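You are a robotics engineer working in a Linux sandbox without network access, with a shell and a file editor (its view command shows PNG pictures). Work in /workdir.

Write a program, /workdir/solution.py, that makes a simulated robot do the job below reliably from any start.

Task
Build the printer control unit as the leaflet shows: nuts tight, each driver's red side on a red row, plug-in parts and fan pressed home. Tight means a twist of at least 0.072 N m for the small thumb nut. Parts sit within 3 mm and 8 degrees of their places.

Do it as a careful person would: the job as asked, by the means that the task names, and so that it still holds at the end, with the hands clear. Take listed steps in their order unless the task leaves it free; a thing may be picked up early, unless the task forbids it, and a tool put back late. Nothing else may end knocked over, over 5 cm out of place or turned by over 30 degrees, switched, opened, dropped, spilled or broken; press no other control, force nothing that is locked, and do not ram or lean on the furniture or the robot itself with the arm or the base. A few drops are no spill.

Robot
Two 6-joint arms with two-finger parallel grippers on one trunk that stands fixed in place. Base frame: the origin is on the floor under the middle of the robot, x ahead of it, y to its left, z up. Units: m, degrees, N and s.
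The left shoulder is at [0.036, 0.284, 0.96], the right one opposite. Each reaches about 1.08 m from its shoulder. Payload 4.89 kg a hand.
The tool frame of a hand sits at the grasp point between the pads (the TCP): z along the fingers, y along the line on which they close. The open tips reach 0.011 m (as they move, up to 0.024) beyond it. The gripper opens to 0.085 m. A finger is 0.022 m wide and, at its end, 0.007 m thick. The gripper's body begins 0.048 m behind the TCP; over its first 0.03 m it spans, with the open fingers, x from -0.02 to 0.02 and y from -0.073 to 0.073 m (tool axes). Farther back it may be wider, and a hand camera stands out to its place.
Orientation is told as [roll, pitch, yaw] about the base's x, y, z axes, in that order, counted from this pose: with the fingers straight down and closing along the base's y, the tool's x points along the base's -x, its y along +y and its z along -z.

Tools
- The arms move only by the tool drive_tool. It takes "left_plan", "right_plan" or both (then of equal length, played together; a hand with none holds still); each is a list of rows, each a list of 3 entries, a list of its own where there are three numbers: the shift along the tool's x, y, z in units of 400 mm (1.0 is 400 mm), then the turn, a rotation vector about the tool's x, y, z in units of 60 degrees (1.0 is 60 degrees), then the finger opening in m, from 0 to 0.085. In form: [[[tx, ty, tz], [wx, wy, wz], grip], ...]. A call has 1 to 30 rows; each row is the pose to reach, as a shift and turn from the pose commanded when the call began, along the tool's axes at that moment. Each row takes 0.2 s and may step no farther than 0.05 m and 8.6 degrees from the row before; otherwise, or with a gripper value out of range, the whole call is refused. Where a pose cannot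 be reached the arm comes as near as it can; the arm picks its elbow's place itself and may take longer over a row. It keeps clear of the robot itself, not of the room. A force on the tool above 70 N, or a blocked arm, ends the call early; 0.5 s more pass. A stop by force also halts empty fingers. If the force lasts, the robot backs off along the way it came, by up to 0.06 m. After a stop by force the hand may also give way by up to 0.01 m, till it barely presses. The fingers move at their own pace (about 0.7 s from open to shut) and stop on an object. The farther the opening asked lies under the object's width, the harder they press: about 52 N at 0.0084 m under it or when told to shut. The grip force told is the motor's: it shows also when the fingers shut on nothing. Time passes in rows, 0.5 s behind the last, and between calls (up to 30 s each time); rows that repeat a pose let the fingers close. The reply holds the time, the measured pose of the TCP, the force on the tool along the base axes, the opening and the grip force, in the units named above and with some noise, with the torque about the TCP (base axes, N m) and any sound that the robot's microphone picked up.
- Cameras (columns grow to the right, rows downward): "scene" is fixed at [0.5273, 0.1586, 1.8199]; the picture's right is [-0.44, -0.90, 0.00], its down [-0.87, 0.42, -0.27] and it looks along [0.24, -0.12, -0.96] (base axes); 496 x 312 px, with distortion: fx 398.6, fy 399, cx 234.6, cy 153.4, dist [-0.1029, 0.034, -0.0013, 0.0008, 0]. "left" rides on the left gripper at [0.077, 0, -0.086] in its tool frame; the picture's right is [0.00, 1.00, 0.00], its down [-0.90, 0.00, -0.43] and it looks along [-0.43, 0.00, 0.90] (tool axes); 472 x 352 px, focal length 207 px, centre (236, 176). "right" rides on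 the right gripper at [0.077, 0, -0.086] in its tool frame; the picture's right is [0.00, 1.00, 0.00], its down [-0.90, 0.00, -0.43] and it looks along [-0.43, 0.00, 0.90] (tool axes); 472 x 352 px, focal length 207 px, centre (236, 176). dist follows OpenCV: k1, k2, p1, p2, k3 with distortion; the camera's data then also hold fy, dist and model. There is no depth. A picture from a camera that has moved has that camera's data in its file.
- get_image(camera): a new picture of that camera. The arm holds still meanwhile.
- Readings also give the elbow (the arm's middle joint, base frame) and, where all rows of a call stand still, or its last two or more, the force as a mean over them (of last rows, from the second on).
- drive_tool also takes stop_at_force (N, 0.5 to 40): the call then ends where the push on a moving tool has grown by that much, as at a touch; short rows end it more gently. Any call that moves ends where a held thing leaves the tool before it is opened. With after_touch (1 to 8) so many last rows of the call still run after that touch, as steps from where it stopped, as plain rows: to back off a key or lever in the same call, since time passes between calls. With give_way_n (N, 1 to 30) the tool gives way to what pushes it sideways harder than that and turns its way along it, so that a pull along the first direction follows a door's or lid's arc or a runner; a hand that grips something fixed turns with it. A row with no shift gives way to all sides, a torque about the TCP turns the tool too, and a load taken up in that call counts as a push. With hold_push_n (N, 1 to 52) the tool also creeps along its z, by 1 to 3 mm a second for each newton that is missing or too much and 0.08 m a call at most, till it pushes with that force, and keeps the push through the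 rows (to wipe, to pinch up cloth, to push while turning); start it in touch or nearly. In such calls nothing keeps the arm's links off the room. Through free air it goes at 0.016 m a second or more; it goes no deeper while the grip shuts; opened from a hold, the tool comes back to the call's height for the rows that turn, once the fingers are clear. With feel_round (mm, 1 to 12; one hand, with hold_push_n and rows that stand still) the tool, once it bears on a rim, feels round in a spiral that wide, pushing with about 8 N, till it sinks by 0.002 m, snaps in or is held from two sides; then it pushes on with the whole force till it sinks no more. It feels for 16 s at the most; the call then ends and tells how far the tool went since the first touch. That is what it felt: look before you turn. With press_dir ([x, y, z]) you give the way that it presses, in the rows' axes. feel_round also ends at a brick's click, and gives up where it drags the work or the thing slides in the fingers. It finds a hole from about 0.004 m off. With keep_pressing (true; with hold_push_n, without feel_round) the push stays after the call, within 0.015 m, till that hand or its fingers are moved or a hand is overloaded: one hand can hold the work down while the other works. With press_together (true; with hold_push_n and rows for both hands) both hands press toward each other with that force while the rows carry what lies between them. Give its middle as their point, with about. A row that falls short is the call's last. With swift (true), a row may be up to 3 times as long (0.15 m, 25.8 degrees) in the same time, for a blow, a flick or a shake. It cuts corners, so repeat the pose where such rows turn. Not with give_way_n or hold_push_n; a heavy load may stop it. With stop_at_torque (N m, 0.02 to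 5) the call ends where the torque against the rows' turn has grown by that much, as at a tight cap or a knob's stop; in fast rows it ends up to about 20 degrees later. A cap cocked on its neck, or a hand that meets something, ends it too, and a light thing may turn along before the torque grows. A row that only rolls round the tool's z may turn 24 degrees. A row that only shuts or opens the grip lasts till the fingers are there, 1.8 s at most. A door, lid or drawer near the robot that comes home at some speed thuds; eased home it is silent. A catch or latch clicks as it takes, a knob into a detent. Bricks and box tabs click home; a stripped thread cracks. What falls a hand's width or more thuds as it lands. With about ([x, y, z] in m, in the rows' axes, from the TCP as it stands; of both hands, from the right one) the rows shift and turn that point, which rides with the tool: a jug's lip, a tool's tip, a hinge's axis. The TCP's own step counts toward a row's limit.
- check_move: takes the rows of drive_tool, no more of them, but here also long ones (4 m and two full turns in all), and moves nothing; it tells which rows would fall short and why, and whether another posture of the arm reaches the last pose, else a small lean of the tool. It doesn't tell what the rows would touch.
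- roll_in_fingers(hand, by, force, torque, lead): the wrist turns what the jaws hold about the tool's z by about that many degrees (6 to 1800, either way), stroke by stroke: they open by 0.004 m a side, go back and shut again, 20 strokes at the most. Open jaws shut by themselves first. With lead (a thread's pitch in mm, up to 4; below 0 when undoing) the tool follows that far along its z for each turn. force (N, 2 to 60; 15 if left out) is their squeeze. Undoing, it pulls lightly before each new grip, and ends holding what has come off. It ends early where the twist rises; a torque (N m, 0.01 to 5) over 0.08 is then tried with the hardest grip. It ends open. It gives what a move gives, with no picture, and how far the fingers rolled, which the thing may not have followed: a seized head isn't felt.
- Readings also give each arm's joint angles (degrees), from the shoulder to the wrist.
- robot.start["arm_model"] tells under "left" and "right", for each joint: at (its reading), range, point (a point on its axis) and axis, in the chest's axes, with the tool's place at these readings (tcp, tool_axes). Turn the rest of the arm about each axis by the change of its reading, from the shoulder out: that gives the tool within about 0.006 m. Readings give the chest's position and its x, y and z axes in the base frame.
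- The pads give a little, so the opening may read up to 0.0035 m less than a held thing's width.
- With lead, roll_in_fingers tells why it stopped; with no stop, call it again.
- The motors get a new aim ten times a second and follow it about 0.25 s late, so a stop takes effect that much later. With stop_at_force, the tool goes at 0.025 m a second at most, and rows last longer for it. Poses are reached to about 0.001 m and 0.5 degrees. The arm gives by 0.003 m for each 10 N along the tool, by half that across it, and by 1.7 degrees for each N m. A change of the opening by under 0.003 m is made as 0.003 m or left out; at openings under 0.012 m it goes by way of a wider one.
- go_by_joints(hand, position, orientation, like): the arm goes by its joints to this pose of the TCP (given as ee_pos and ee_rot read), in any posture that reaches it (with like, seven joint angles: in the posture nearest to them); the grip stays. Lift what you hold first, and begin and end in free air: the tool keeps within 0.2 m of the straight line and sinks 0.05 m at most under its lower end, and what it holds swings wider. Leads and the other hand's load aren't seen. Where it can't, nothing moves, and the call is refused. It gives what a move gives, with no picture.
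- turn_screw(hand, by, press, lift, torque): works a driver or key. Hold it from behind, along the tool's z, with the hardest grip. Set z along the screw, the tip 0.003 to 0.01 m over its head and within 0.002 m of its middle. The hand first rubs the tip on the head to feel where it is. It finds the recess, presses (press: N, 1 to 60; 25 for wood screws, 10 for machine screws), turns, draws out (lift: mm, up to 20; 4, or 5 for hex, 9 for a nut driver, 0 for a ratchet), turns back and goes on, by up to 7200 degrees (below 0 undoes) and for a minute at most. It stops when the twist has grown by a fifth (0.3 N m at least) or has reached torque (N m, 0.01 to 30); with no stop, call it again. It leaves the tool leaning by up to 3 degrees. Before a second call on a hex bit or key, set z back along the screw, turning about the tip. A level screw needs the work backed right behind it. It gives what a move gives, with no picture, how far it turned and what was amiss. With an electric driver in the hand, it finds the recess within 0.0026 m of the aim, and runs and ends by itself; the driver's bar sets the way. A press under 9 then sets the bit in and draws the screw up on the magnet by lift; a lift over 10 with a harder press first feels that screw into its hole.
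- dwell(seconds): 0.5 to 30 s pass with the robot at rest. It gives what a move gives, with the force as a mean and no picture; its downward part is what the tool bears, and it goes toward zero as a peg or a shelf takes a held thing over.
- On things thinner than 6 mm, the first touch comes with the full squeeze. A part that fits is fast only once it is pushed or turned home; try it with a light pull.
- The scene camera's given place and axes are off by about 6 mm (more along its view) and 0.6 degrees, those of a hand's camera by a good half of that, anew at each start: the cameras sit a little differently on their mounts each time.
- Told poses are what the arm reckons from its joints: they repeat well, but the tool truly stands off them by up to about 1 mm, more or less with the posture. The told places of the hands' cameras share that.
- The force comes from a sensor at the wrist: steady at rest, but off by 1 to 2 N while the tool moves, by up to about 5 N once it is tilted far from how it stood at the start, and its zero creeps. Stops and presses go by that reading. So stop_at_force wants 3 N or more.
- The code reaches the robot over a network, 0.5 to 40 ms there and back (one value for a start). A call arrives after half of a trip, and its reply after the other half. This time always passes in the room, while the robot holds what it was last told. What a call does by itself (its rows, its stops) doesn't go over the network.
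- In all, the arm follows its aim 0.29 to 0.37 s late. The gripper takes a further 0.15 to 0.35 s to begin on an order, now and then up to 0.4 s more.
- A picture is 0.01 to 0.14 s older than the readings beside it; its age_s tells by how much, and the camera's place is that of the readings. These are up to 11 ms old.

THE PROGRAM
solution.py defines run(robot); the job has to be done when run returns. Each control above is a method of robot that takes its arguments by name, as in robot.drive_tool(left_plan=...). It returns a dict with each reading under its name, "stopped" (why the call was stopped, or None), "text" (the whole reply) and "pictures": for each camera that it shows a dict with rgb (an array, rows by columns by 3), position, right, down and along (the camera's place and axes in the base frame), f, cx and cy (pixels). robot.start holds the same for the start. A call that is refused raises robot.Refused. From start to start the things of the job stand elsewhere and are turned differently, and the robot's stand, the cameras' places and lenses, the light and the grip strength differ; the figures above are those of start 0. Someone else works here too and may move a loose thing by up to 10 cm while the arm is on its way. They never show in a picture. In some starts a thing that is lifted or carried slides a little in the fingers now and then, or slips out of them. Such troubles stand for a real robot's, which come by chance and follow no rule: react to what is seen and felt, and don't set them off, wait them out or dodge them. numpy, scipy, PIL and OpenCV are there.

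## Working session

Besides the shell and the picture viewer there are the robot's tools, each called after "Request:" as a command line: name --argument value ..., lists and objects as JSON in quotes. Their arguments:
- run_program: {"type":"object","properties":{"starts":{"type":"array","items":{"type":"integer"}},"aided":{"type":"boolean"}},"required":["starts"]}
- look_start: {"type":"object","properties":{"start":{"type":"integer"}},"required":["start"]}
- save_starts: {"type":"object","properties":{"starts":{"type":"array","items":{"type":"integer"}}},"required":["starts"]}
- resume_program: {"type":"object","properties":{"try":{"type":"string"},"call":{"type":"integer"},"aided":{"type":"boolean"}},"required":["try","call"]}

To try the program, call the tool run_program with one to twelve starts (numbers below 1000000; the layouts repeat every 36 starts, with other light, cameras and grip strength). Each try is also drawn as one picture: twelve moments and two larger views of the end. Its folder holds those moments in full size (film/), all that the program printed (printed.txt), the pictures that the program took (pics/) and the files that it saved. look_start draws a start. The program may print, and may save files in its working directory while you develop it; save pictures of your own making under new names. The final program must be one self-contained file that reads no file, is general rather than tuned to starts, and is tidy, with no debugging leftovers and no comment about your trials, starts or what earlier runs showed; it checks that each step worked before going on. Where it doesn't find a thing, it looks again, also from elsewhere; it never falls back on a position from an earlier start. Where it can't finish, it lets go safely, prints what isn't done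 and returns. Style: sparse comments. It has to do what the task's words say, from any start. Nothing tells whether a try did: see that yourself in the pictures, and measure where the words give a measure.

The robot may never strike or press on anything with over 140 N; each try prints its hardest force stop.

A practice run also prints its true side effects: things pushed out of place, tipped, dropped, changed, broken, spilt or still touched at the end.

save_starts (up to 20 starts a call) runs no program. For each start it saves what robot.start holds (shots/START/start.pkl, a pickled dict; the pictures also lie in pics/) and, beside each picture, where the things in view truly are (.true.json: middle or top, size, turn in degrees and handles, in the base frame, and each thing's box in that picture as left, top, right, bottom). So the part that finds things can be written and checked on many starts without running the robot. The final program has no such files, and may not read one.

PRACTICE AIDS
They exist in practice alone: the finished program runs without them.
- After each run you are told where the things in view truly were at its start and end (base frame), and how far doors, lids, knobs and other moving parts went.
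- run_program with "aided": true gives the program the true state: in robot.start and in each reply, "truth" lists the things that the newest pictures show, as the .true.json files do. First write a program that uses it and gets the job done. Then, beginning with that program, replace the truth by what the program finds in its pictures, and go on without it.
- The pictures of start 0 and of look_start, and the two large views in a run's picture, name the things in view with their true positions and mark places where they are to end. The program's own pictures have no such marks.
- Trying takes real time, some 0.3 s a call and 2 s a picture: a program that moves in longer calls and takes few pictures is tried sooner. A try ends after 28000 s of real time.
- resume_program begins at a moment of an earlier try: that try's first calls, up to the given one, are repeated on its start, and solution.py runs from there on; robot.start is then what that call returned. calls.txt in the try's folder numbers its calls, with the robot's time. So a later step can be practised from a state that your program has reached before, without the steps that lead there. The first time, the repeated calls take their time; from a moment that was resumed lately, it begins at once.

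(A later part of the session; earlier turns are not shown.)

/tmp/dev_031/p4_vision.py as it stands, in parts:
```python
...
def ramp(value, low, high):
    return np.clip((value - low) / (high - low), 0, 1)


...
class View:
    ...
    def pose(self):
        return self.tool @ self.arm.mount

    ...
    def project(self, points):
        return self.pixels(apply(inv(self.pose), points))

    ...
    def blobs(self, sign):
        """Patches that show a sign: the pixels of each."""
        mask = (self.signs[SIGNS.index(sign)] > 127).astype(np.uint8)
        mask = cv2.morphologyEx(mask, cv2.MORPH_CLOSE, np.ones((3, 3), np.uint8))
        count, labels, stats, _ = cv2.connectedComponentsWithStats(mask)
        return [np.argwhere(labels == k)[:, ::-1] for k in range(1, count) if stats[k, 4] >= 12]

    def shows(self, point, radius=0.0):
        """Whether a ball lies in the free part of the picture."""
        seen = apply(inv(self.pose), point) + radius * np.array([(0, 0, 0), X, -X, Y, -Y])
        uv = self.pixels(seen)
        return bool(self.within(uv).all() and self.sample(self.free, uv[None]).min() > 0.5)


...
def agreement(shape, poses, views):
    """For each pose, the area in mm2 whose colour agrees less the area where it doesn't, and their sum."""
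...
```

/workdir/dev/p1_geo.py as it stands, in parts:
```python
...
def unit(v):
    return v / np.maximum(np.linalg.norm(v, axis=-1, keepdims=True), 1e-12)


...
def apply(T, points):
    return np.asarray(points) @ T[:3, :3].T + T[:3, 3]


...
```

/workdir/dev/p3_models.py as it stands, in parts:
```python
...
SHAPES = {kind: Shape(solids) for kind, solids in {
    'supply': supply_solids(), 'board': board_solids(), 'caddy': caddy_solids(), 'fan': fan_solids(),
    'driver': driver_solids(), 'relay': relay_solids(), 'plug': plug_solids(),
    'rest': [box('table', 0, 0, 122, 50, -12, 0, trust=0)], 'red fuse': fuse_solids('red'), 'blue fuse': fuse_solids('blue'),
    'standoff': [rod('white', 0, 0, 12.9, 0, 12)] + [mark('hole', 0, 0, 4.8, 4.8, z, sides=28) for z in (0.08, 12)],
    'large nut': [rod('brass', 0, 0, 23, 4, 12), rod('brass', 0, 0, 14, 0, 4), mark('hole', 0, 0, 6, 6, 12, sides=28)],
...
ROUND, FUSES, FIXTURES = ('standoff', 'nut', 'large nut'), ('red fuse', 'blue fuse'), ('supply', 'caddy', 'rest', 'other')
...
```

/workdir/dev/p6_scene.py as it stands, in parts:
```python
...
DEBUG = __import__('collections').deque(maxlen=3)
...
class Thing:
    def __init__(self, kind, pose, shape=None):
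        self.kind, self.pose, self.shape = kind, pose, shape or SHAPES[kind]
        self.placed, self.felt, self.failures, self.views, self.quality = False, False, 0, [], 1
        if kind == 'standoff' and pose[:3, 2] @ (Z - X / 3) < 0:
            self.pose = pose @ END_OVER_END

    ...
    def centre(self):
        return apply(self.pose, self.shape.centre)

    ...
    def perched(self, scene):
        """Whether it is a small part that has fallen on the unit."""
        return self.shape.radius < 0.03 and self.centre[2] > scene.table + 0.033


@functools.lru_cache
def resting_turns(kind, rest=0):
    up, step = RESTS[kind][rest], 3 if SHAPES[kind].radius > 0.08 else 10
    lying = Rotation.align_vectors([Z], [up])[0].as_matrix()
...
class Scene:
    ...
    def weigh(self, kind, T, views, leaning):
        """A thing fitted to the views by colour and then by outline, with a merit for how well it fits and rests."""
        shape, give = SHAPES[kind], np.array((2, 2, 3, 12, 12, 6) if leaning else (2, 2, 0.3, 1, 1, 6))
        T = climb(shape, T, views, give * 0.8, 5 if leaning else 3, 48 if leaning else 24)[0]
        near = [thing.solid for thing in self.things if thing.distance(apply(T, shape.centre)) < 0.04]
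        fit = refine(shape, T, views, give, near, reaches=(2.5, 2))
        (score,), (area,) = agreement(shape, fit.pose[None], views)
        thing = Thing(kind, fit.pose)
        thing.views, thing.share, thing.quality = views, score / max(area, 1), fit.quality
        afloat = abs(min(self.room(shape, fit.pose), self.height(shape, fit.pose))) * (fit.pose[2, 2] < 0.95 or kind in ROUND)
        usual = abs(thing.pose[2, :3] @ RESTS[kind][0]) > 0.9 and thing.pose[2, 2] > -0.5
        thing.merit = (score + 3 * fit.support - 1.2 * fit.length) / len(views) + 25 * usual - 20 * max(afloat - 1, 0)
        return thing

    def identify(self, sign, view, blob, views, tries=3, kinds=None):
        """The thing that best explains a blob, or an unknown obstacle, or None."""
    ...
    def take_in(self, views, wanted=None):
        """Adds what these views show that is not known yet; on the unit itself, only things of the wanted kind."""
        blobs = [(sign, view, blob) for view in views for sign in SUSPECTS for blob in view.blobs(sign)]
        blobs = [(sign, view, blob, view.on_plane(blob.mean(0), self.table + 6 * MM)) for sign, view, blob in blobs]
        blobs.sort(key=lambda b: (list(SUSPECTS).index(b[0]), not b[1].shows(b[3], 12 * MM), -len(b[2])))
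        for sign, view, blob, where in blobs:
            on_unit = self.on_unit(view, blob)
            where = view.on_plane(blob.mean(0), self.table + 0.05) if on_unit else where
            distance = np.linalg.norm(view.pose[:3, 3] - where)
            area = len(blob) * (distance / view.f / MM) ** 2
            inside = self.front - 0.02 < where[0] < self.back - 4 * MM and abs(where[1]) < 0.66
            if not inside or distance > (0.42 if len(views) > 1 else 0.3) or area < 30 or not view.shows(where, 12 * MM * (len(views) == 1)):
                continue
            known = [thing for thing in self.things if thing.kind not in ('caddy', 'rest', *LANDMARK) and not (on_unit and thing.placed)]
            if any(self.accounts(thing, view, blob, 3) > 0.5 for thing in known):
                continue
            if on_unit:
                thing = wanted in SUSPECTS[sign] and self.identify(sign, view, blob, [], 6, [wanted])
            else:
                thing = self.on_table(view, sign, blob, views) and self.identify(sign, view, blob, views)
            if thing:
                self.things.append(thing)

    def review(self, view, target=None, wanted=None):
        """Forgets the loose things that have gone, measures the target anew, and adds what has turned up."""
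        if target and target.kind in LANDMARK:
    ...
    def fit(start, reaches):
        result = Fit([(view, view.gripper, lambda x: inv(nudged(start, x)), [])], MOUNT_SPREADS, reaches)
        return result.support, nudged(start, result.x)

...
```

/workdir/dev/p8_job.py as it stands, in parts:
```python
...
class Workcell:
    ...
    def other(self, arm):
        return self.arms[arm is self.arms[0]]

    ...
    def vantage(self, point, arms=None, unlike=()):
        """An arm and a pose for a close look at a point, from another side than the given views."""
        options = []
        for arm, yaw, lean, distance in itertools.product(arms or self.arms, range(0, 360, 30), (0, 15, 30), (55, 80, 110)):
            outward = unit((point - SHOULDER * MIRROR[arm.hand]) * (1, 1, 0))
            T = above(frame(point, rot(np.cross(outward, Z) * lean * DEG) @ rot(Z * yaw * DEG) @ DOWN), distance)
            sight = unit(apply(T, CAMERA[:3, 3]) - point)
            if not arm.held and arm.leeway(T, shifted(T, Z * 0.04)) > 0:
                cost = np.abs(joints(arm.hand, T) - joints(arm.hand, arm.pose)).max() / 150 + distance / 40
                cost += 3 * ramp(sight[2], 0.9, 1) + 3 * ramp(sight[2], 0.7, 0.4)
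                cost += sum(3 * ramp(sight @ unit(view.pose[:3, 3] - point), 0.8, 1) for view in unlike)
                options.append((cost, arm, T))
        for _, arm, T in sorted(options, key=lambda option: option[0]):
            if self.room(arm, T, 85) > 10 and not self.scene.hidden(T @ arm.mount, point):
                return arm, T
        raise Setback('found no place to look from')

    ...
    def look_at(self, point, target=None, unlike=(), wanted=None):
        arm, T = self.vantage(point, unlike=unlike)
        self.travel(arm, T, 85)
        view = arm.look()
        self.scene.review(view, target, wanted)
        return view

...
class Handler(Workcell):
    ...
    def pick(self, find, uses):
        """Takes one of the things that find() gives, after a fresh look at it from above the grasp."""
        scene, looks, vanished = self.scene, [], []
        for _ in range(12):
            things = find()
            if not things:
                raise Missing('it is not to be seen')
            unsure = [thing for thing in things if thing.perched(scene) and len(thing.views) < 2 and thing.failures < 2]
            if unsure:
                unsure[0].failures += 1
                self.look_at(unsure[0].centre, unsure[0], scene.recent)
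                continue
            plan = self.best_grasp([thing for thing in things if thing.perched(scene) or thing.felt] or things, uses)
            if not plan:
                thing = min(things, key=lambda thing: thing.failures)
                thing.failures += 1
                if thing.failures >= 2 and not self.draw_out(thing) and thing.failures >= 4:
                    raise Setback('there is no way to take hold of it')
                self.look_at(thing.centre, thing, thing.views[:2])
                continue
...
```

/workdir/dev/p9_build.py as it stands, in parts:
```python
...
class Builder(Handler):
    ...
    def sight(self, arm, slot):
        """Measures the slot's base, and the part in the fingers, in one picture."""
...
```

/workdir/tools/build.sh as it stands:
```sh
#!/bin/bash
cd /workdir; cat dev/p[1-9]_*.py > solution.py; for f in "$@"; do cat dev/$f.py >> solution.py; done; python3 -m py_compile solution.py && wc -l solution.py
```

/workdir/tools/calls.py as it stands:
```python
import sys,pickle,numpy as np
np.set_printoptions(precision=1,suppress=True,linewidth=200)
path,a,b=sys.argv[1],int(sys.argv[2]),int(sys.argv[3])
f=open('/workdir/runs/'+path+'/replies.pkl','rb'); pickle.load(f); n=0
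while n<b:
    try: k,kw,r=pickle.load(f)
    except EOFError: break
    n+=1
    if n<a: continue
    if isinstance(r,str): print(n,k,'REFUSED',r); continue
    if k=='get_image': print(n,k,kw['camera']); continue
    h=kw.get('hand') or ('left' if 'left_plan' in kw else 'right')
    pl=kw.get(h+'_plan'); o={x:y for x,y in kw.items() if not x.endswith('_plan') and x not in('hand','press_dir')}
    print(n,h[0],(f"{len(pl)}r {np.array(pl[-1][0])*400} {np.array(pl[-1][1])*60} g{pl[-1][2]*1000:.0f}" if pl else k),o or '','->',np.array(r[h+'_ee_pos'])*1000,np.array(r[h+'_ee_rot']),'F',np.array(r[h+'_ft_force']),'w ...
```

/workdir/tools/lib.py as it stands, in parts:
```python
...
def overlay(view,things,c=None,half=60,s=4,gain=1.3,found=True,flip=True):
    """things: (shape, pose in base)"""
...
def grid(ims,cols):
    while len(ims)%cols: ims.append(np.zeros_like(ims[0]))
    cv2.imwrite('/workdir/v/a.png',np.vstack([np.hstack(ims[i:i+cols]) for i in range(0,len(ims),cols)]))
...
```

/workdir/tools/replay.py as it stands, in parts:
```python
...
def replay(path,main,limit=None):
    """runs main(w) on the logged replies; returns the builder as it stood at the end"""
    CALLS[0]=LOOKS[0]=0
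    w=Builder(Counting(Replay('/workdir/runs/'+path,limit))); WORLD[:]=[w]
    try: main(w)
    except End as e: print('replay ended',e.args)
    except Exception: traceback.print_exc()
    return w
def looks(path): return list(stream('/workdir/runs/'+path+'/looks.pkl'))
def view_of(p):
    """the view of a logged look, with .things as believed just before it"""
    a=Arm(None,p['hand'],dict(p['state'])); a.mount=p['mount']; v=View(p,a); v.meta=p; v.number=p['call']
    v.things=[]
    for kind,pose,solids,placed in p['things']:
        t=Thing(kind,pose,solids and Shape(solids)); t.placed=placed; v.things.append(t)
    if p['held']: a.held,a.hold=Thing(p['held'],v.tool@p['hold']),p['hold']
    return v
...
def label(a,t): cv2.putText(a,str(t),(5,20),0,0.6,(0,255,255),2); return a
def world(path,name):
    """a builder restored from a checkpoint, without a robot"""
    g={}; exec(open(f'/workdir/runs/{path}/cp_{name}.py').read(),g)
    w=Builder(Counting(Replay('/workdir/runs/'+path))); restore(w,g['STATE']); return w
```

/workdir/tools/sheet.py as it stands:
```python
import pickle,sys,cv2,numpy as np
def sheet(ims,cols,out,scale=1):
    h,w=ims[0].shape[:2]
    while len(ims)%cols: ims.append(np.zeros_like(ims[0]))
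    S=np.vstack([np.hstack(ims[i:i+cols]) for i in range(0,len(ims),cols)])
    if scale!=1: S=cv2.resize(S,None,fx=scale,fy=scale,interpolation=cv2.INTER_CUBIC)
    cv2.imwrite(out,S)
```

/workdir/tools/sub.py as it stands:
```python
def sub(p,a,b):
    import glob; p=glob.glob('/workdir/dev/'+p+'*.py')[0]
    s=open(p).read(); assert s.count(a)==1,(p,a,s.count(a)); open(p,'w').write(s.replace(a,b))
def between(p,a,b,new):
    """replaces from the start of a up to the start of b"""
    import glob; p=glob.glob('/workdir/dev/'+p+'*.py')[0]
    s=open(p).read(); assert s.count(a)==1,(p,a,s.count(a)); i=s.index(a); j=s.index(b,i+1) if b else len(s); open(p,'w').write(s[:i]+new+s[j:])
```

```bash
cd /workdir; awk -F'[][]' '$2>=205' runs/036_start50/notes.txt | cut -c1-220; python3 tools/calls.py 036_start50 213 232 | cut -c1-200
```

```text
[205] descent nut set lowest False touched False early -0.4 [0.2 0.4 0. ]
[206] grip width 16.0 of 15.6
[208] GOT 16.0
[213] === cycle 7 nut [([0.8, -0.268, 0.736], -1.0)]
[222] gauge 15.1
[227] descent nut set lowest False touched False early -0.0 [ 0.4 -0.1  0. ]
[228] grip width 15.6 of 15.6
[230] GOT 15.6
[235] memory MB 283 cpu 34
213 get_image right
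214 r 15r [-44.8  -7.5   5.8] [ 1.1 35.9 33.3] g85  -> [ 781.1 -300.2  781.7] [   0.    44.1 -120.1] F [ 2.1  1.7 -1.7] w85.2 t 404.6  
215 get_image right
216 r 15r [36.4 -2.6 16.1] [ 10.5 -42.3 -27.5] g85  -> [ 798.2 -266.5  795.8] [  0.6   0.6 -91.7] F [ 0.   0.1 -0.2] w85.2 t 409.2  
217 get_image right
218 r 6r [ 0.3  0.  17.8] [ 0.6 -0.4 -4.1] g30  -> [ 798.4 -266.3  778.1] [  0.3   0.4 -87.6] F [-0.4 -0.7 -0.9] w29.9 t 412.5  
219 r 1r [ 0. -0.  0.] [-0. -0.  0.] g30  -> [ 798.4 -266.3  778.1] [  0.3   0.4 -87.6] F [-0.7 -0.5 -0.8] w29.9 t 413.4  
220 r 6r [ 0.2 -0.  15.1] [ 0.3 -0.2  0. ] g30 {'stop_at_force': 4} -> [ 798.2 -265.6  762.2] [ -0.2   0.1 -87.6] F [ 0.  -0.6  0. ] w29.9 t 415.3  
221 r 1r [-0. -0. -0.] [-0.  0.  0.] g18  -> [ 798.2 -265.6  762.3] [ -0.2   0.1 -87.6] F [-0.1 -0.7  0.2] w17.2 t 416.6  
222 r 1r [0. 0. 0.] [-0.  0.  0.] g14  -> [ 798.2 -265.6  762.4] [ -0.2   0.1 -87.6] F [ 0.  -0.6  0.3] w15.1 t 418.1  
223 r 1r [0. 0. 0.] [-0.  0.  0.] g30  -> [ 798.2 -265.6  762.4] [ -0.2   0.1 -87.6] F [-0.1 -0.7  0. ] w29.9 t 419.6  
224 r 2r [ -0.4   0.2 -15.6] [-0.2  0.1  0. ] g30  -> [ 798.2 -266.4  778.5] [  0.2   0.3 -87.6] F [-0.2  0.   0. ] w29.9 t 420.8  
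225 r 6r [ 0.3  0.2 -0.1] [ 0.2 -0.1  0. ] g30  -> [ 798.7 -266.3  778.1] [ -0.1   0.1 -87.5] F [ 0.  -0.1  0. ] w29.9 t 422.7  
226 r 1r [-0. -0.  0.] [0. 0. 0.] g30  -> [ 798.7 -266.3  778.3] [ -0.1   0.1 -87.5] F [-0.2 -0.4 -0.1] w29.9 t 423.6  
227 r 6r [ 0.3 -0.2 17.7] [-0.1  0.1  0.1] g30 {'stop_at_force': 4} -> [ 798.3 -265.3  760.6] [ -0.1   0.1 -87.5] F [ 0.4 -0.1  0. ] w29.9 t 425.4  
228 r 6r [0 0 0] [0 0 0] g0  -> [ 798.3 -265.3  760.6] [ -0.1   0.1 -87.5] F [ 0.2 -0.1  0.2] w15.6 t 427.5  
229 r 5r [  0.  -0. -27.] [0. 0. 0.] g0 {'stop_at_force': 6} -> [ 798.4 -265.4  787.5] [  0.    0.1 -87.5] F [-0.1 -0.4 -1.2] w15.6 t 429.3  
230 get_image right
231 r 15r [-10.1   1.2  -7.3] [ 11.4  48.9 -24.6] g0  -> [ 800.3 -276.2  795.5] [  0.1  49.9 -61.3] F [ 3.3 -0.6 -3.6] w15.6 t 433.1  
232 r 1r [ 0. -0.  0.] [-0. -0.  0.] g30  -> [ 800.3 -276.2  795.5] [  0.1  49.9 -61.3] F [ 3.4 -0.6 -3.2] w30.4 t 434.4  
```

```bash
cd /workdir && cat > /tmp/b.py <<'E'
exec(open('/workdir/tools/replay.py').read())
L=[p for p in looks('036_start50') if p['call']>=205]
ims=[]
for p in L:
    v=view_of(p)
    if p['held']: c=apply(v.tool@p['hold'],SHAPES['nut'].centre)
    else: c=np.array([0.8,-0.268,0.736]) if p['call']<232 else np.array([0.802,-0.279,0.738])
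    uv=v.project(c[None])[0]
    ims.append(label(overlay(v,[],c=uv,half=45,s=4),p['call']))
grid(ims,4)
E
python3 /tmp/b.py; grep -n "def grid" -A6 tools/lib.py
```

```text
41:def grid(ims,cols):
42-    while len(ims)%cols: ims.append(np.zeros_like(ims[0]))
43-    cv2.imwrite('/workdir/v/a.png',np.vstack([np.hstack(ims[i:i+cols]) for i in range(0,len(ims),cols)]))
44-def offline(path):
45-    arms,views,truth=load(path); w=Workcell.__new__(Workcell); w.arms=list(arms.values()); w.scene=Scene(); w.sweep=lambda:views[:12]
46-    for a in w.arms: a.mount=CAMERA
47-    w.survey(); return w,views,truth
```

View /workdir/v/a.png

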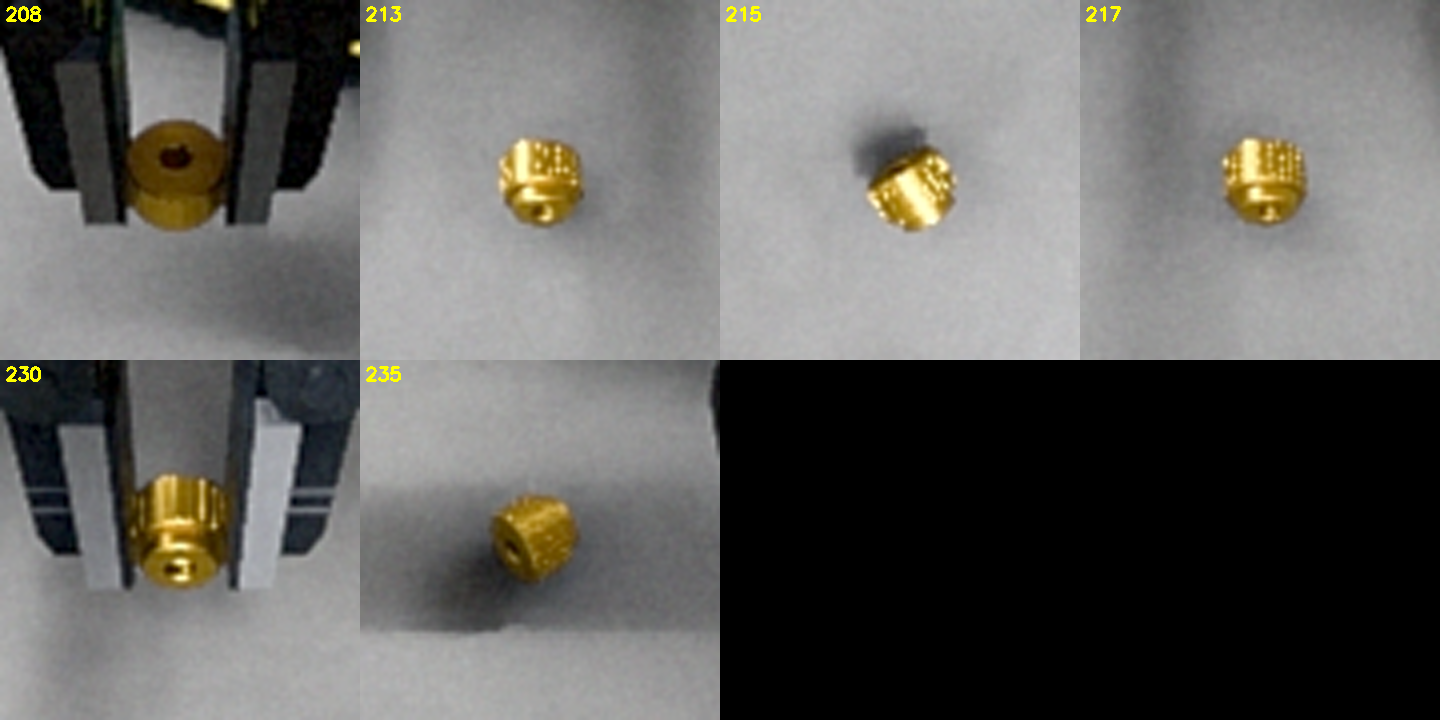

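```bash
cd /workdir && cat > /tmp/b.py <<'E'
exec(open('/workdir/tools/replay.py').read())
L={p['call']:p for p in looks('036_start50')}
sc=world('036_start50','placed').scene
V={k:view_of(L[k]) for k in (213,215,217,235)}
for k in (213,215,217,235):
    print(k,[(t.centre.round(4).tolist(),t.pose[:3,2].round(2).tolist()) for t in V[k].things if t.kind=='nut' and abs(t.centre[1]+0.27)<0.03])
c=np.array([0.8,-0.268,0.736])
for k,others in ((213,[]),(215,[213]),(217,[]),(217,[215]),(217,[215,213]),(235,[])):
    v=V[k]; sc.things=[t for t in v.things if not(t.kind=='nut' and abs(t.centre[1]+0.27)<0.03)]
    uv=v.project(c[None])[0]; blob=min(v.blobs('warm'),key=lambda b:np.linalg.norm(b.mean(0)-uv))
    t=sc.identify('warm',v,blob,[V[o] for o in others],6)
    print(k,others)
    for f in sorted(DEBUG[-1][2],key=lambda f:-f.merit): print('   ',f.kind,f.pose[:3,2].round(2),'merit %.0f q %.2f share %.2f'%(f.merit,f.quality,f.share))
E
python3 /tmp/b.py; cat dev/p4_vision.py
```

```text
213 []
215 [([0.7995, -0.2682, 0.7363], [-0.01, -0.01, -1.0])]
217 [([0.7984, -0.2659, 0.7362], [-0.01, -0.01, 1.0])]
235 []
213 []
    nut [-0.01 -0.01 -1.  ] merit 227 q 0.69 share 0.80
    nut [0.01 0.01 1.  ] merit 226 q 0.64 share 0.72
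    nut [-0.76  0.65 -0.01] merit 200 q 0.53 share 0.79
    nut [0.78 0.36 0.51] merit 187 q 0.51 share 0.76
    relay [ 0.07 -1.   -0.01] merit 80 q 0.24 share 0.24
    relay [ 0.44 -0.9   0.  ] merit 58 q 0.24 share 0.25
215 [213]
    nut [-0.01 -0.01  1.  ] merit 170 q 0.55 share 0.54
    nut [ 0.07 -1.   -0.  ] merit 169 q 0.57 share 0.69
    nut [0.76 0.41 0.5 ] merit 147 q 0.46 share 0.63
    nut [ 0.01  0.03 -1.  ] merit 96 q 0.42 share 0.44
    relay [-0.1   0.99 -0.01] merit -19 q 0.13 share 0.02
    relay [0.16 0.99 0.01] merit -39 q 0.15 share 0.03
217 []
    nut [-0.01  0.   -1.  ] merit 229 q 0.70 share 0.80
    nut [-0.01 -0.01  1.  ] merit 227 q 0.64 share 0.72
    nut [-0.16 -0.99  0.  ] merit 216 q 0.62 share 0.83
    nut [-0.83  0.2   0.52] merit 191 q 0.52 share 0.76
    relay [-0.01 -1.   -0.03] merit 72 q 0.29 share 0.30
    relay [ 0.   -1.   -0.01] merit 51 q 0.21 share 0.21
217 [215]
    nut [-0.06 -1.   -0.  ] merit 168 q 0.55 share 0.70
    nut [ 0. -0.  1.] merit 168 q 0.53 share 0.55
    nut [ 0.86 -0.02  0.52] merit 137 q 0.43 share 0.61
    nut [-0.   -0.01 -1.  ] merit 102 q 0.43 share 0.46
    relay [0.05 1.   0.  ] merit 7 q 0.19 share 0.13
    relay [ 0. -0. -1.] merit -10 q 0.16 share 0.18
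217 [215, 213]
    nut [-0. -0.  1.] merit 186 q 0.56 share 0.61
    nut [-0.16 -0.99 -0.  ] merit 178 q 0.55 share 0.74
    nut [0.79 0.34 0.51] merit 155 q 0.46 share 0.66
    nut [-0.02 -0.02 -1.  ] merit 132 q 0.48 share 0.56
    relay [ 0.13 -0.99 -0.04] merit 8 q 0.17 share 0.15
    relay [ 0.02  0.02 -1.  ] merit -6 q 0.16 share 0.19
235 []
    nut [-0.61  0.79 -0.  ] merit 214 q 0.69 share 0.79
    nut [-0.01 -0.02  1.  ] merit 179 q 0.48 share 0.62
    nut [ 0.02  0.01 -1.  ] merit 165 q 0.53 share 0.65
    relay [ 0.87 -0.48 -0.02] merit 159 q 0.23 share 0.60
    nut [0.79 0.3  0.53] merit 159 q 0.51 share 0.80
    relay [ 0.88 -0.48 -0.03] merit 98 q 0.24 share 0.27
# ---------------------------------------------------------------- seeing

OPPONENT = np.array([[0.3, 0.59, 0.11], [0.7, -0.7, 0], [0.4, 0.4, -0.8]], np.float32)
HUES = {  # middle and half width in degrees, least saturation
    'red': (357, 14, 0.13), 'blue': (220, 24, 0.19), 'green': (143, 32, 0.11), 'warm': (47, 15, 0.13), 'orange': (23, 10, 0.15)}
EXPLAINED = {  # the colours that may show a sign
    'red': ('red', 'orange'), 'blue': ('blue',), 'green': ('green',), 'orange': ('orange', 'red', 'brass'),
    'warm': ('yellow', 'brass', 'pins', 'gold', 'orange'), 'bright': ('white', 'steel', 'pale', 'case', 'gold')}


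def edge_channels():
    """For each pair of inner and outer colour, the mix of channels that steps down across their edge."""
    value = LOOK_OF @ OPPONENT.T
    step = value[:, None] - value[None]
    coloured = np.linalg.norm(step[..., 1:], axis=-1) > 30
    coloured[TINT['hole']] = coloured[:, TINT['hole']] = False
    channel = unit(step * np.where(coloured[..., None], (0.15, 1, 1), (1, 0, 0)))
    unsigned = ~coloured & (np.abs(step[..., 0]) < 50)
    channel[unsigned] = (1, 0, 0)
    return channel, unsigned


CHANNEL, UNSIGNED = edge_channels()


def ramp(value, low, high):
    return np.clip((value - low) / (high - low), 0, 1)


def neutral(rgb):
    """The picture with its commonest tint made grey."""
    some = rgb[::4, ::4].reshape(-1, 3)
    some = some[(some.min(1) > 45) & (some.max(1) < 245)]
    cast, ratio = np.zeros(3), np.log(some / some.mean(1, keepdims=True))
    for width in (0.25, 0.12, 0.06, 0.04):
        grey = np.linalg.norm(ratio - cast, axis=1) < width
        cast = np.median(ratio[grey], 0) if grey.sum() > 50 else cast
    return np.minimum(rgb * np.exp(cast.max() - cast).astype(np.float32), 255)


def streak(degrees, half=18):
    end = np.round(half * np.array([np.cos(degrees * DEG), np.sin(degrees * DEG)])).astype(int)
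    return cv2.line(np.zeros((2 * half + 1,) * 2, np.uint8), (half - end).tolist(), (half + end).tolist(), 1)


class View:
    """A picture from a hand's camera."""

    def __init__(self, picture, arm):
        rgb = neutral(picture['rgb'].astype(np.float32))
        self.rgb, self.image = rgb.round().astype(np.uint8), rgb @ OPPONENT.T
        self.f, self.centre = picture['f'], np.array([picture['cx'], picture['cy']]) - 0.5
        self.size = np.array(self.rgb.shape[1::-1])
        told = Rotation.from_matrix(np.stack([picture[k] for k in ('right', 'down', 'along')], 1)).as_matrix()
        self.arm, self.tool = arm, frame(arm.pose[:3, 3], told @ CAMERA[:3, :3].T)
        self.gripper = gripper(round(max(arm.width, 0), 1))

    @property
    def pose(self):
        return self.tool @ self.arm.mount

    def pixels(self, points):
        """Picture coordinates of points in the camera's frame."""
        return self.centre + self.f * points[..., :2] / np.maximum(points[..., 2:], 1e-3)

    def project(self, points):
        return self.pixels(apply(inv(self.pose), points))

    def rays(self, uv):
        return unit(np.concatenate([(uv - self.centre) / self.f, np.ones_like(uv[..., :1], float)], -1))

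    def on_plane(self, uv, z):
        pose = self.pose
        ray = self.rays(np.asarray(uv, float)) @ pose[:3, :3].T
        return pose[:3, 3] + ray * (np.expand_dims(z, -1) - pose[2, 3]) / np.minimum(ray[..., 2:], -1e-3)

    def within(self, uv, margin=2):
        return ((uv >= margin) & (uv <= self.size - 1 - margin)).all(-1)

    @staticmethod
    def sample(image, uv):
        uv = uv.astype(np.float32)
        return cv2.remap(image, uv[..., 0], uv[..., 1], cv2.INTER_LINEAR)

    def painted(self, things, step=3):
        """The colour that these shapes, posed in the base frame, give each pixel; -1 where there is none."""
        uv = np.mgrid[1:self.size[1]:step, 1:self.size[0]:step][::-1].transpose(1, 2, 0)
        depth, tint = first_hit([(shape, inv(self.pose) @ T) for shape, T in things], self.rays(uv.reshape(-1, 2)))
        tint = np.where(np.isfinite(depth), tint, -1).reshape(uv.shape[:2]).repeat(step, 0).repeat(step, 1)
        return np.pad(tint, (0, 2), 'edge')[:self.size[1], :self.size[0]]

    def discount(self, things):
        """Lets the colours that these shapes explain speak neither for nor against anything else."""
        def near(mask):
            return cv2.dilate(mask.astype(np.uint8), np.ones((7, 7), np.uint8)) > 0

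        tint, hue = self.painted(things, 2), self.hsv[0]
        laminate = (tint == TINT['pcb']) & (self.signs[SIGNS.index('green')] > 127)
        for sign, colours in EXPLAINED.items():
            explained, shown = near(np.isin(tint, [TINT[colour] for colour in colours])), self.signs[SIGNS.index(sign)]
            if sign == 'green' and laminate.any():
                explained |= near(tint == TINT['pcb']) & (hue > np.percentile(hue[laminate], 70) - 15)
            shown[explained] = np.minimum(shown[explained], 110)
        vars(self).pop('evidence', None)
        self.blobs.cache_clear()

    def hsv(self):
        return cv2.split(cv2.cvtColor(cv2.GaussianBlur(self.rgb.astype(np.float32), (0, 0), 0.6), cv2.COLOR_RGB2HSV))

    def free(self):
        """Mask of the pixels that the hand leaves free."""
        return (self.painted([(self.gripper, self.tool)]) < 0).astype(np.float32)

    def signs(self):
        """For each of SIGNS, how much each pixel shows it, from 0 to 255."""
        hue, saturation, value = self.hsv
        strength = saturation * value / (value / 4 + 90)
        vivid, maps = ramp(strength, 0.2, 0.4), []
        for middle, half, least in HUES.values():
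            tinted = strength * ramp(np.abs((hue - middle + 180) % 360 - 180), half + 4, half - 3)
            nearby = cv2.dilate(tinted, np.ones((5, 5), np.uint8))
            maps.append(ramp(tinted, least, least + 0.2) * ramp(tinted / (nearby + 1e-3), 0.35, 0.7))
        light = self.image[..., 0]
        filled = np.where(self.free > 0, light, np.median(light[self.free > 0]))
        ground = cv2.medianBlur(np.clip(filled, 0, 255).astype(np.uint8), 51).astype(np.float32)
        smooth = cv2.medianBlur(light.astype(np.uint8), 3)
        around = np.max([cv2.morphologyEx(smooth, cv2.MORPH_OPEN, streak(a)) for a in range(0, 180, 15)], 0).astype(np.float32)
        bright = ramp((light - around) / np.clip(np.minimum(0.7 * around + 15, 255 - around), 25, None), 0.12, 0.45) * (1 - vivid)
        dark = ramp(1 - light / (ground + 1), 0.15, 0.5)
        odd = ramp(np.abs(light - ground) / (ground + 20), 0.03, 0.25) * (1 - vivid)
        return (np.array(maps + [bright, dark, odd]) * self.free * 255).astype(np.uint8)

    def evidence(self):
        """The signs, one above the other. Glare counts a little for any colour, and orange for its neighbours."""
        share = np.eye(len(SIGNS), dtype=np.float32)
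        share[:5, SIGNS.index('bright')] = 0.35
        share[[SIGNS.index('red'), SIGNS.index('warm')], SIGNS.index('orange')] = 0.45
        return np.minimum(np.tensordot(share, self.signs, 1), 255).astype(np.uint8).reshape(-1, self.size[0])

    @functools.lru_cache(maxsize=72)
    def blobs(self, sign):
        """Patches that show a sign: the pixels of each."""
        mask = (self.signs[SIGNS.index(sign)] > 127).astype(np.uint8)
        mask = cv2.morphologyEx(mask, cv2.MORPH_CLOSE, np.ones((3, 3), np.uint8))
        count, labels, stats, _ = cv2.connectedComponentsWithStats(mask)
        return [np.argwhere(labels == k)[:, ::-1] for k in range(1, count) if stats[k, 4] >= 12]

    def shows(self, point, radius=0.0):
        """Whether a ball lies in the free part of the picture."""
        seen = apply(inv(self.pose), point) + radius * np.array([(0, 0, 0), X, -X, Y, -Y])
        uv = self.pixels(seen)
        return bool(self.within(uv).all() and self.sample(self.free, uv[None]).min() > 0.5)


def first_hit(things, rays):
    """Depth and colour that rays from the camera meet; things are (shape, pose in the camera)."""
    depth, tint = np.full(len(rays), np.inf), np.zeros(len(rays), int)
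    for shape, T in things:
        centre = apply(T, shape.centre)
        some = np.flatnonzero(centre @ centre - (rays @ centre) ** 2 < shape.radius ** 2)
        if len(some):
            d, solid = shape.cast(inv(T)[:3, 3], rays[some] @ T[:3, :3])
            nearer = d < depth[some]
            depth[some[nearer]], tint[some[nearer]] = d[nearer], shape.tint[solid[nearer]]
    return depth, tint


def skin_counts(shape, poses, view):
    """What each patch of the shape's skin counts in this view, for each pose."""
    _, normals, tint, counts = shape.skin
    sight = np.einsum('nij,ni->nj', poses[:, :3, :3], view.pose[:3, 3] - poses[:, :3, 3]) - shape.centre
    counts, bright = counts[(sight @ DIRECTIONS.T).argmax(1)], tint == TINT['white']
    counts[:, bright] *= ramp(poses[:, 2, :3] @ normals[bright].T, 0.1, 0.5)
    return counts


def agreement(shape, poses, views):
    """For each pose, the area in mm2 whose colour agrees less the area where it doesn't, and their sum."""
    points, _, tint, _ = shape.skin
    score, area = np.zeros((2, len(poses)))
    for view in views:
        T = (inv(view.pose) @ poses).astype(np.float32)
        seen = T[:, :3, :3] @ points.T + T[:, :3, 3:]
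        scale = np.float32(view.f) / np.maximum(seen[:, 2], np.float32(1e-3))
        u, v = (seen[:, k] * scale + np.float32(view.centre[k]) for k in (0, 1))
        counts = skin_counts(shape, poses, view) * cv2.remap(view.free, u, v, cv2.INTER_NEAREST)
        rows = np.clip(v, 0, view.size[1] - 1) + SIGN_OF[tint] * view.size[1]
        shown = cv2.remap(view.evidence, u, rows.astype(np.float32), cv2.INTER_LINEAR) / np.float32(255)
        score, area = score + 2 * (counts * (shown - BAR_OF[tint])).sum(1), area + counts.sum(1)
    return score, area


def climb(shape, T, views, spreads, rounds=5, count=48, along=np.eye(4)):
    """Random search round a pose for the best agreement; spreads are in mm and degrees, along the given axes."""
    spreads, random = np.array(spreads) * np.repeat((MM, DEG), 3), np.random.default_rng(1)
    for scale in 0.65 ** np.arange(rounds):
        steps = random.normal(size=(count, 6)) * spreads * scale @ np.kron(np.eye(2), along[:3, :3].T)
        steps[0] = 0
        poses = np.tile(T, (count, 1, 1))
        poses[:, :3, :3] = Rotation.from_rotvec(steps[:, 3:]).as_matrix() @ T[:3, :3]
        poses[:, :3, 3] = apply(T, shape.centre) + steps[:, :3] - poses[:, :3, :3] @ shape.centre
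        score, area = agreement(shape, poses, views)
        T = poses[score.argmax()]
    return T, score.max(), score.max() / max(area[score.argmax()], 1)


def find_edges(view, shape, T, others, reach):
    """Looks for the shape's outline within reach pixels of where the pose T (in the camera) puts it."""
    points, out, solid, weight = shape.outline(inv(T)[:3, 3], (1.6 if shape.radius < 0.04 else 3) / view.f)
    seen = apply(T, points)
    uv = view.pixels(seen)
    normal = unit(view.pixels(apply(T, points + out * 1e-4)) - uv)
    keep = view.within(uv, reach + 2) & (seen[:, 2] > 0.02)
    points, solid, weight, seen, uv, normal = (a[keep] for a in (points, solid, weight, seen, uv, normal))
    things, distance, inner = [(shape, T)] + others, np.linalg.norm(seen, axis=1), shape.tint[solid]
    depth_in, tint_in = first_hit(things, view.rays(uv - normal * 0.7))
    depth_out, outer = first_hit(things, view.rays(uv + normal * 1.0))
    keep = (tint_in == inner) & (outer != inner) & (depth_out > distance - 3 * MM) & (depth_in > distance - 6 * MM)
    if shape is not view.gripper:
        for side in BOTH:
            keep &= np.isinf(first_hit([(view.gripper, inv(view.arm.mount))], view.rays(uv + normal * side))[0])
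    points, weight, uv, normal, inner, outer = (a[keep] for a in (points, weight, uv, normal, inner, outer))
    if not len(points):
        return points, uv, normal, weight, weight
    offsets = np.arange(-reach - 2, reach + 2.1, 0.5)
    profile = view.sample(view.image, uv[:, None] + normal[:, None] * offsets[:, None])
    profile = (profile * CHANNEL[inner, outer][:, None]).sum(-1).astype(np.float32)
    slope = cv2.filter2D(profile, -1, np.array([[0.1, 0.25, 0.2, 0, -0.2, -0.25, -0.1]], np.float32))
    slope = np.where(UNSIGNED[inner, outer][:, None], np.abs(slope), slope)
    left, mid, right = slope[:, 2:-4], slope[:, 3:-3], slope[:, 4:-2]
    score = np.where((mid >= left) & (mid > right), mid, 0) * np.exp(-(offsets[3:-3] / reach) ** 2)
    best, row = score.argmax(1), np.arange(len(points))
    left, mid, right = left[row, best], mid[row, best], right[row, best]
    offset = offsets[3:-3][best] + 0.25 * (right - left) / np.maximum(2 * mid - left - right, 1e-6)
    strength = np.where(score[row, best] > 0, mid, 0)
    offset = np.where(strength > 0, offset, 0)
    return points, uv + normal * offset[:, None], normal, weight, strength ** 2 / (strength ** 2 + 6 ** 2)


class Fit:
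    """Least squares on outlines.

    Each term is (view, shape, pose in that camera as a function of x, other things in the base frame).
    x has a zero-mean prior with the given spreads. quality is the share of the outline that was found.
    """

    def __init__(self, terms, spreads, reaches):
        def errors(x):
            return np.concatenate([((view.pixels(apply(pose(x), f[0])) - f[1]) * f[2]).sum(1)
                                   for (view, _, pose, _), f in zip(terms, found)])

        x = np.zeros(len(spreads))
        for reach in reaches:
            found = [find_edges(view, shape, pose(x), [(s, inv(view.pose) @ T) for s, T in others], reach)
                     for view, shape, pose, others in terms]
            weight, clear = (np.concatenate([f[k] for f in found]) for k in (3, 4))
            error, step = errors(x), np.zeros(len(x))
            J = np.stack([(errors(x + change * 1e-3) - error) / 1e-3 for change in np.diag(spreads)], 1)
            for scale in reach * np.array([1, 0.6, 0.4, 0.3, 0.25]):
                w = weight * clear / (1 + ((error + J @ step) / scale) ** 2) ** 2
                step = -np.linalg.solve(J.T @ (J * w[:, None]) + np.eye(len(x)), J.T @ (w * error) + x / spreads)
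            x = x + step * spreads
        self.x, self.support = x, (weight * clear * np.exp(-errors(x) ** 2 / 0.8)).sum()
        self.length = max(weight.sum(), 10)
        self.quality = self.support / self.length


def refine(shape, T, views, spreads, others=(), pivot=None, reaches=(4, 2.5, 2), riders=()):
    """Fits a pose to the outline, and to that of the riders on it. spreads, in mm and degrees, count along and about the pivot's axes."""
    pivot, solids = frame(apply(T, shape.centre)) if pivot is None else pivot, [(shape, T), *riders]

    def moved(start, pose):
        rest = inv(pivot) @ pose
        return lambda x: start @ frame(x[:3], rot(x[3:])) @ rest

    terms = [(view, solid[0], moved(inv(view.pose) @ pivot, solid[1]), [*others, *(other for other in solids if other is not solid)])
             for view in views for solid in solids]
    fit = Fit(terms, np.array(spreads) * np.repeat((MM, DEG), 3), reaches)
    fit.pose = moved(pivot, T)(fit.x)
    return fit
```

```bash
cd /workdir && cat > /tmp/b.py <<'E'
exec(open('/workdir/tools/replay.py').read())
part=int(sys.argv[1]); runs=('031_start46','031_start49','031_start50','031_start52','030_start40','030_start42','030_start44','030_start45','036_start50','036_start44')[part::2]
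for run in runs:
    L=looks(run); sc=world(run,'placed').scene; S=[view_of(p) for p in L[:12]]
    for s in S: s.arm.mount=next(p['mount'] for p in L[12:] if p['hand']==s.arm.hand)
    out=[]; prev=[]
    for i,p in enumerate(L[12:-1],12):
        if p['held']: continue
        v=view_of(p); after=[t for t in view_of(L[i+1]).things+v.things if t.kind in('nut','standoff') and not t.placed and np.linalg.norm(t.centre-v.pose[:3,3])<0.165 and v.shows(t.centre,0.012) and t.centre[2]<sc.table+0.015]
        if not after: continue
        t=min(after,key=lambda t:np.linalg.norm(t.centre-v.pose[:3,3])); c=t.centre; sign='warm' if t.kind=='nut' else 'bright'
        sc.things=[u for u in v.things if np.linalg.norm(u.centre-c)>0.01]
        uv=v.project(c[None])[0]; B=v.blobs(sign)
        if not B: continue
        blob=min(B,key=lambda b:np.linalg.norm(b.mean(0)-uv))
        if np.linalg.norm(blob.mean(0)-uv)>15: continue
        others=[s for s in S+prev[-2:] if s.shows(c,0.008) and agreement(t.shape,t.pose[None],[s])[0][0]>20]; prev.append(v)
        r=[]
        for o in ([],others):
            sc.identify(sign,v,blob,o,6,[t.kind]); F=DEBUG[-1][2]
            m=lambda f:f.merit-25*(f.pose[2,2]>0.9)
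            up=max([m(f) for f in F if abs(f.pose[2,2])>0.9],default=-99); ly=max([m(f) for f in F if abs(f.pose[2,2])<0.9],default=-99)
            r.append('%.0f(%d)'%(up-ly,len(F[0].views) if F else 0))
        out.append(f"{p['call']}{t.kind[0]}:"+'/'.join(r))
    print(run,' '.join(out),flush=True)
E
(timeout 550 python3 /tmp/b.py 0 > /tmp/o0 2>&1 &  timeout 550 python3 /tmp/b.py 1 > /tmp/o1 2>&1; wait); cat /tmp/o0 /tmp/o1
```

```text
031_start46 56s:0(0)/33(3) 58s:70(1)/32(3) 74s:21(1)/47(2) 93s:56(1)/29(3) 115s:48(1)/31(3) 181n:34(1)/29(3) 213n:34(1)/52(3) 256n:42(1)/42(1)
031_start50 28s:47(1)/-6(3) 41s:32(1)/34(3) 82n:82(1)/46(3) 101s:30(1)/17(3) 117s:-1(1)/6(3) 132s:41(1)/41(1) 217n:40(1)/27(3) 248n:-2(1)/-2(1) 250n:17(1)/7(3) 283n:37(1)/13(3) 328n:28(1)/28(1)
030_start40 28n:66(1)/52(3) 41s:99(1)/65(3) 94s:57(1)/74(3) 109s:49(1)/49(1) 124s:42(1)/38(3) 144s:63(1)/30(3) 179n:100(1)/100(1) 244n:97(1)/69(3)
030_start44 67s:18(1)/24(3) 83n:47(1)/25(3) 103s:61(1)/42(3) 118s:75(1)/33(3) 155n:11(1)/26(3) 219n:13(1)/28(3)
036_start50 28s:29(1)/5(3) 47s:43(1)/53(3) 102n:39(1)/39(1) 104n:41(1)/42(2) 122n:56(1)/56(1) 125s:40(1)/17(3) 137s:35(1)/35(1) 140n:48(1)/48(1) 158n:35(1)/35(1) 160n:26(1)/29(2) 178n:43(1)/43(1) 181s:29(1)/29(1) 195n:44(1)/56(2) 213s:65(1)/53(2) 217n:13(1)/-2(2)
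031_start49 55n:54(1)/32(3) 70s:34(1)/37(3) 88n:59(1)/79(3) 107s:20(1)/34(3) 239n:32(1)/-3(3) 716s:-170(1)/-170(1) 1311s:-32(1)/-32(1) 1420s:-149(1)/-109(3)
031_start52 54n:49(1)/49(1) 56s:47(1)/38(3) 95s:72(1)/36(3) 113s:52(1)/39(3) 129s:35(1)/36(3) 148s:25(1)/25(1)
030_start42 28n:64(1)/29(3) 53s:62(1)/24(3) 69s:43(1)/15(3) 72s:11(1)/17(3) 74s:18(1)/1(3) 91s:18(1)/16(3) 110s:21(1)/10(3) 145n:46(1)/46(1) 175n:79(1)/38(3) 208n:59(1)/42(3) 252n:48(1)/57(3) 282n:56(1)/56(1)
030_start45 43s:35(1)/39(3) 69s:48(1)/52(3) 87s:36(1)/80(3) 102s:55(1)/53(3) 118s:72(1)/74(3) 134n:54(1)/38(3) 151n:40(1)/60(3) 184n:78(1)/73(3) 215n:48(1)/71(3) 218n:43(1)/58(3) 248n:81(1)/35(3)
036_start44 63n:46(1)/36(3) 81n:92(1)/81(3) 83n:118(1)/99(3) 101n:101(1)/101(1) 104s:49(1)/24(3) 145n:49(1)/49(1) 163n:39(1)/39(1) 183n:58(1)/49(3) 186s:44(1)/44(1) 200n:100(1)/67(3) 225n:75(1)/70(3) 244n:99(1)/85(3) 246n:99(1)/86(3)
```

```bash
cd /workdir && cat > /tmp/e.py <<'E'
exec(open('/workdir/tools/sub.py').read())
sub('p6',"        self.placed, self.felt, self.failures, self.views, self.quality = False, False, 0, [], 1\n",
 "        self.placed, self.felt, self.stray, self.failures, self.views, self.quality = False, False, False, 0, [], 1\n")
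sub('p6','''        return self.shape.radius < 0.03 and self.centre[2] > scene.table + 0.033
''','''        return self.shape.radius < 0.03 and self.centre[2] > scene.table + 0.033

    def unsure(self, scene):
        """Whether it takes a look from another side to tell how high it lies, or which way up."""
        return self.failures < 2 and len(self.views) < 2 and (self.perched(scene) or self.stray and self.kind in ROUND)
''')
sub('p6',"""        thing.merit = (score + 3 * fit.support - 1.2 * fit.length) / len(views) + 25 * usual - 20 * max(afloat - 1, 0)
""","""        plain = kind in ROUND and sum(np.linalg.norm(view.pose[:3, 3] - thing.centre) < 0.2 for view in views) > 1
        thing.merit = (score + 3 * fit.support - 1.2 * fit.length) / len(views) + usual * (8 if plain else 25) - 20 * max(afloat - 1, 0)
""")
sub('p6',"""            if thing:
                self.things.append(thing)

    def review""","""            if thing:
                thing.stray = len(views) == 1
                self.things.append(thing)

    def review""")
sub('p8',"""            unsure = [thing for thing in things if thing.perched(scene) and len(thing.views) < 2 and thing.failures < 2]
            if unsure:
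                unsure[0].failures += 1
                self.look_at(unsure[0].centre, unsure[0], scene.recent)
""","""            thing = next((thing for thing in things if thing.unsure(scene)), None)
            if thing:
                thing.failures += 1
                self.look_at(thing.centre, thing, scene.recent if thing.perched(scene) else thing.views)
""")
sub('p8',"""                cost += sum(3 * ramp(sight @ unit(view.pose[:3, 3] - point), 0.8, 1) for view in unlike)
""","""                for other in (unit(view.pose[:3, 3] - point) for view in unlike):
                    cost += 3 * ramp(sight @ other, 0.8, 1) + abs(unit(sight[:2]) @ unit(other[:2]))
""")
E
python3 /tmp/e.py; grep -n "def unit" -A3 dev/p1_geo.py; grep -n "felt\|failures" dev/debug.py; tools/build.sh debug g5
```

```text
19:def unit(v):
20-    return v / np.maximum(np.linalg.norm(v, axis=-1, keepdims=True), 1e-12)
21-
22-
2523 solution.py
```

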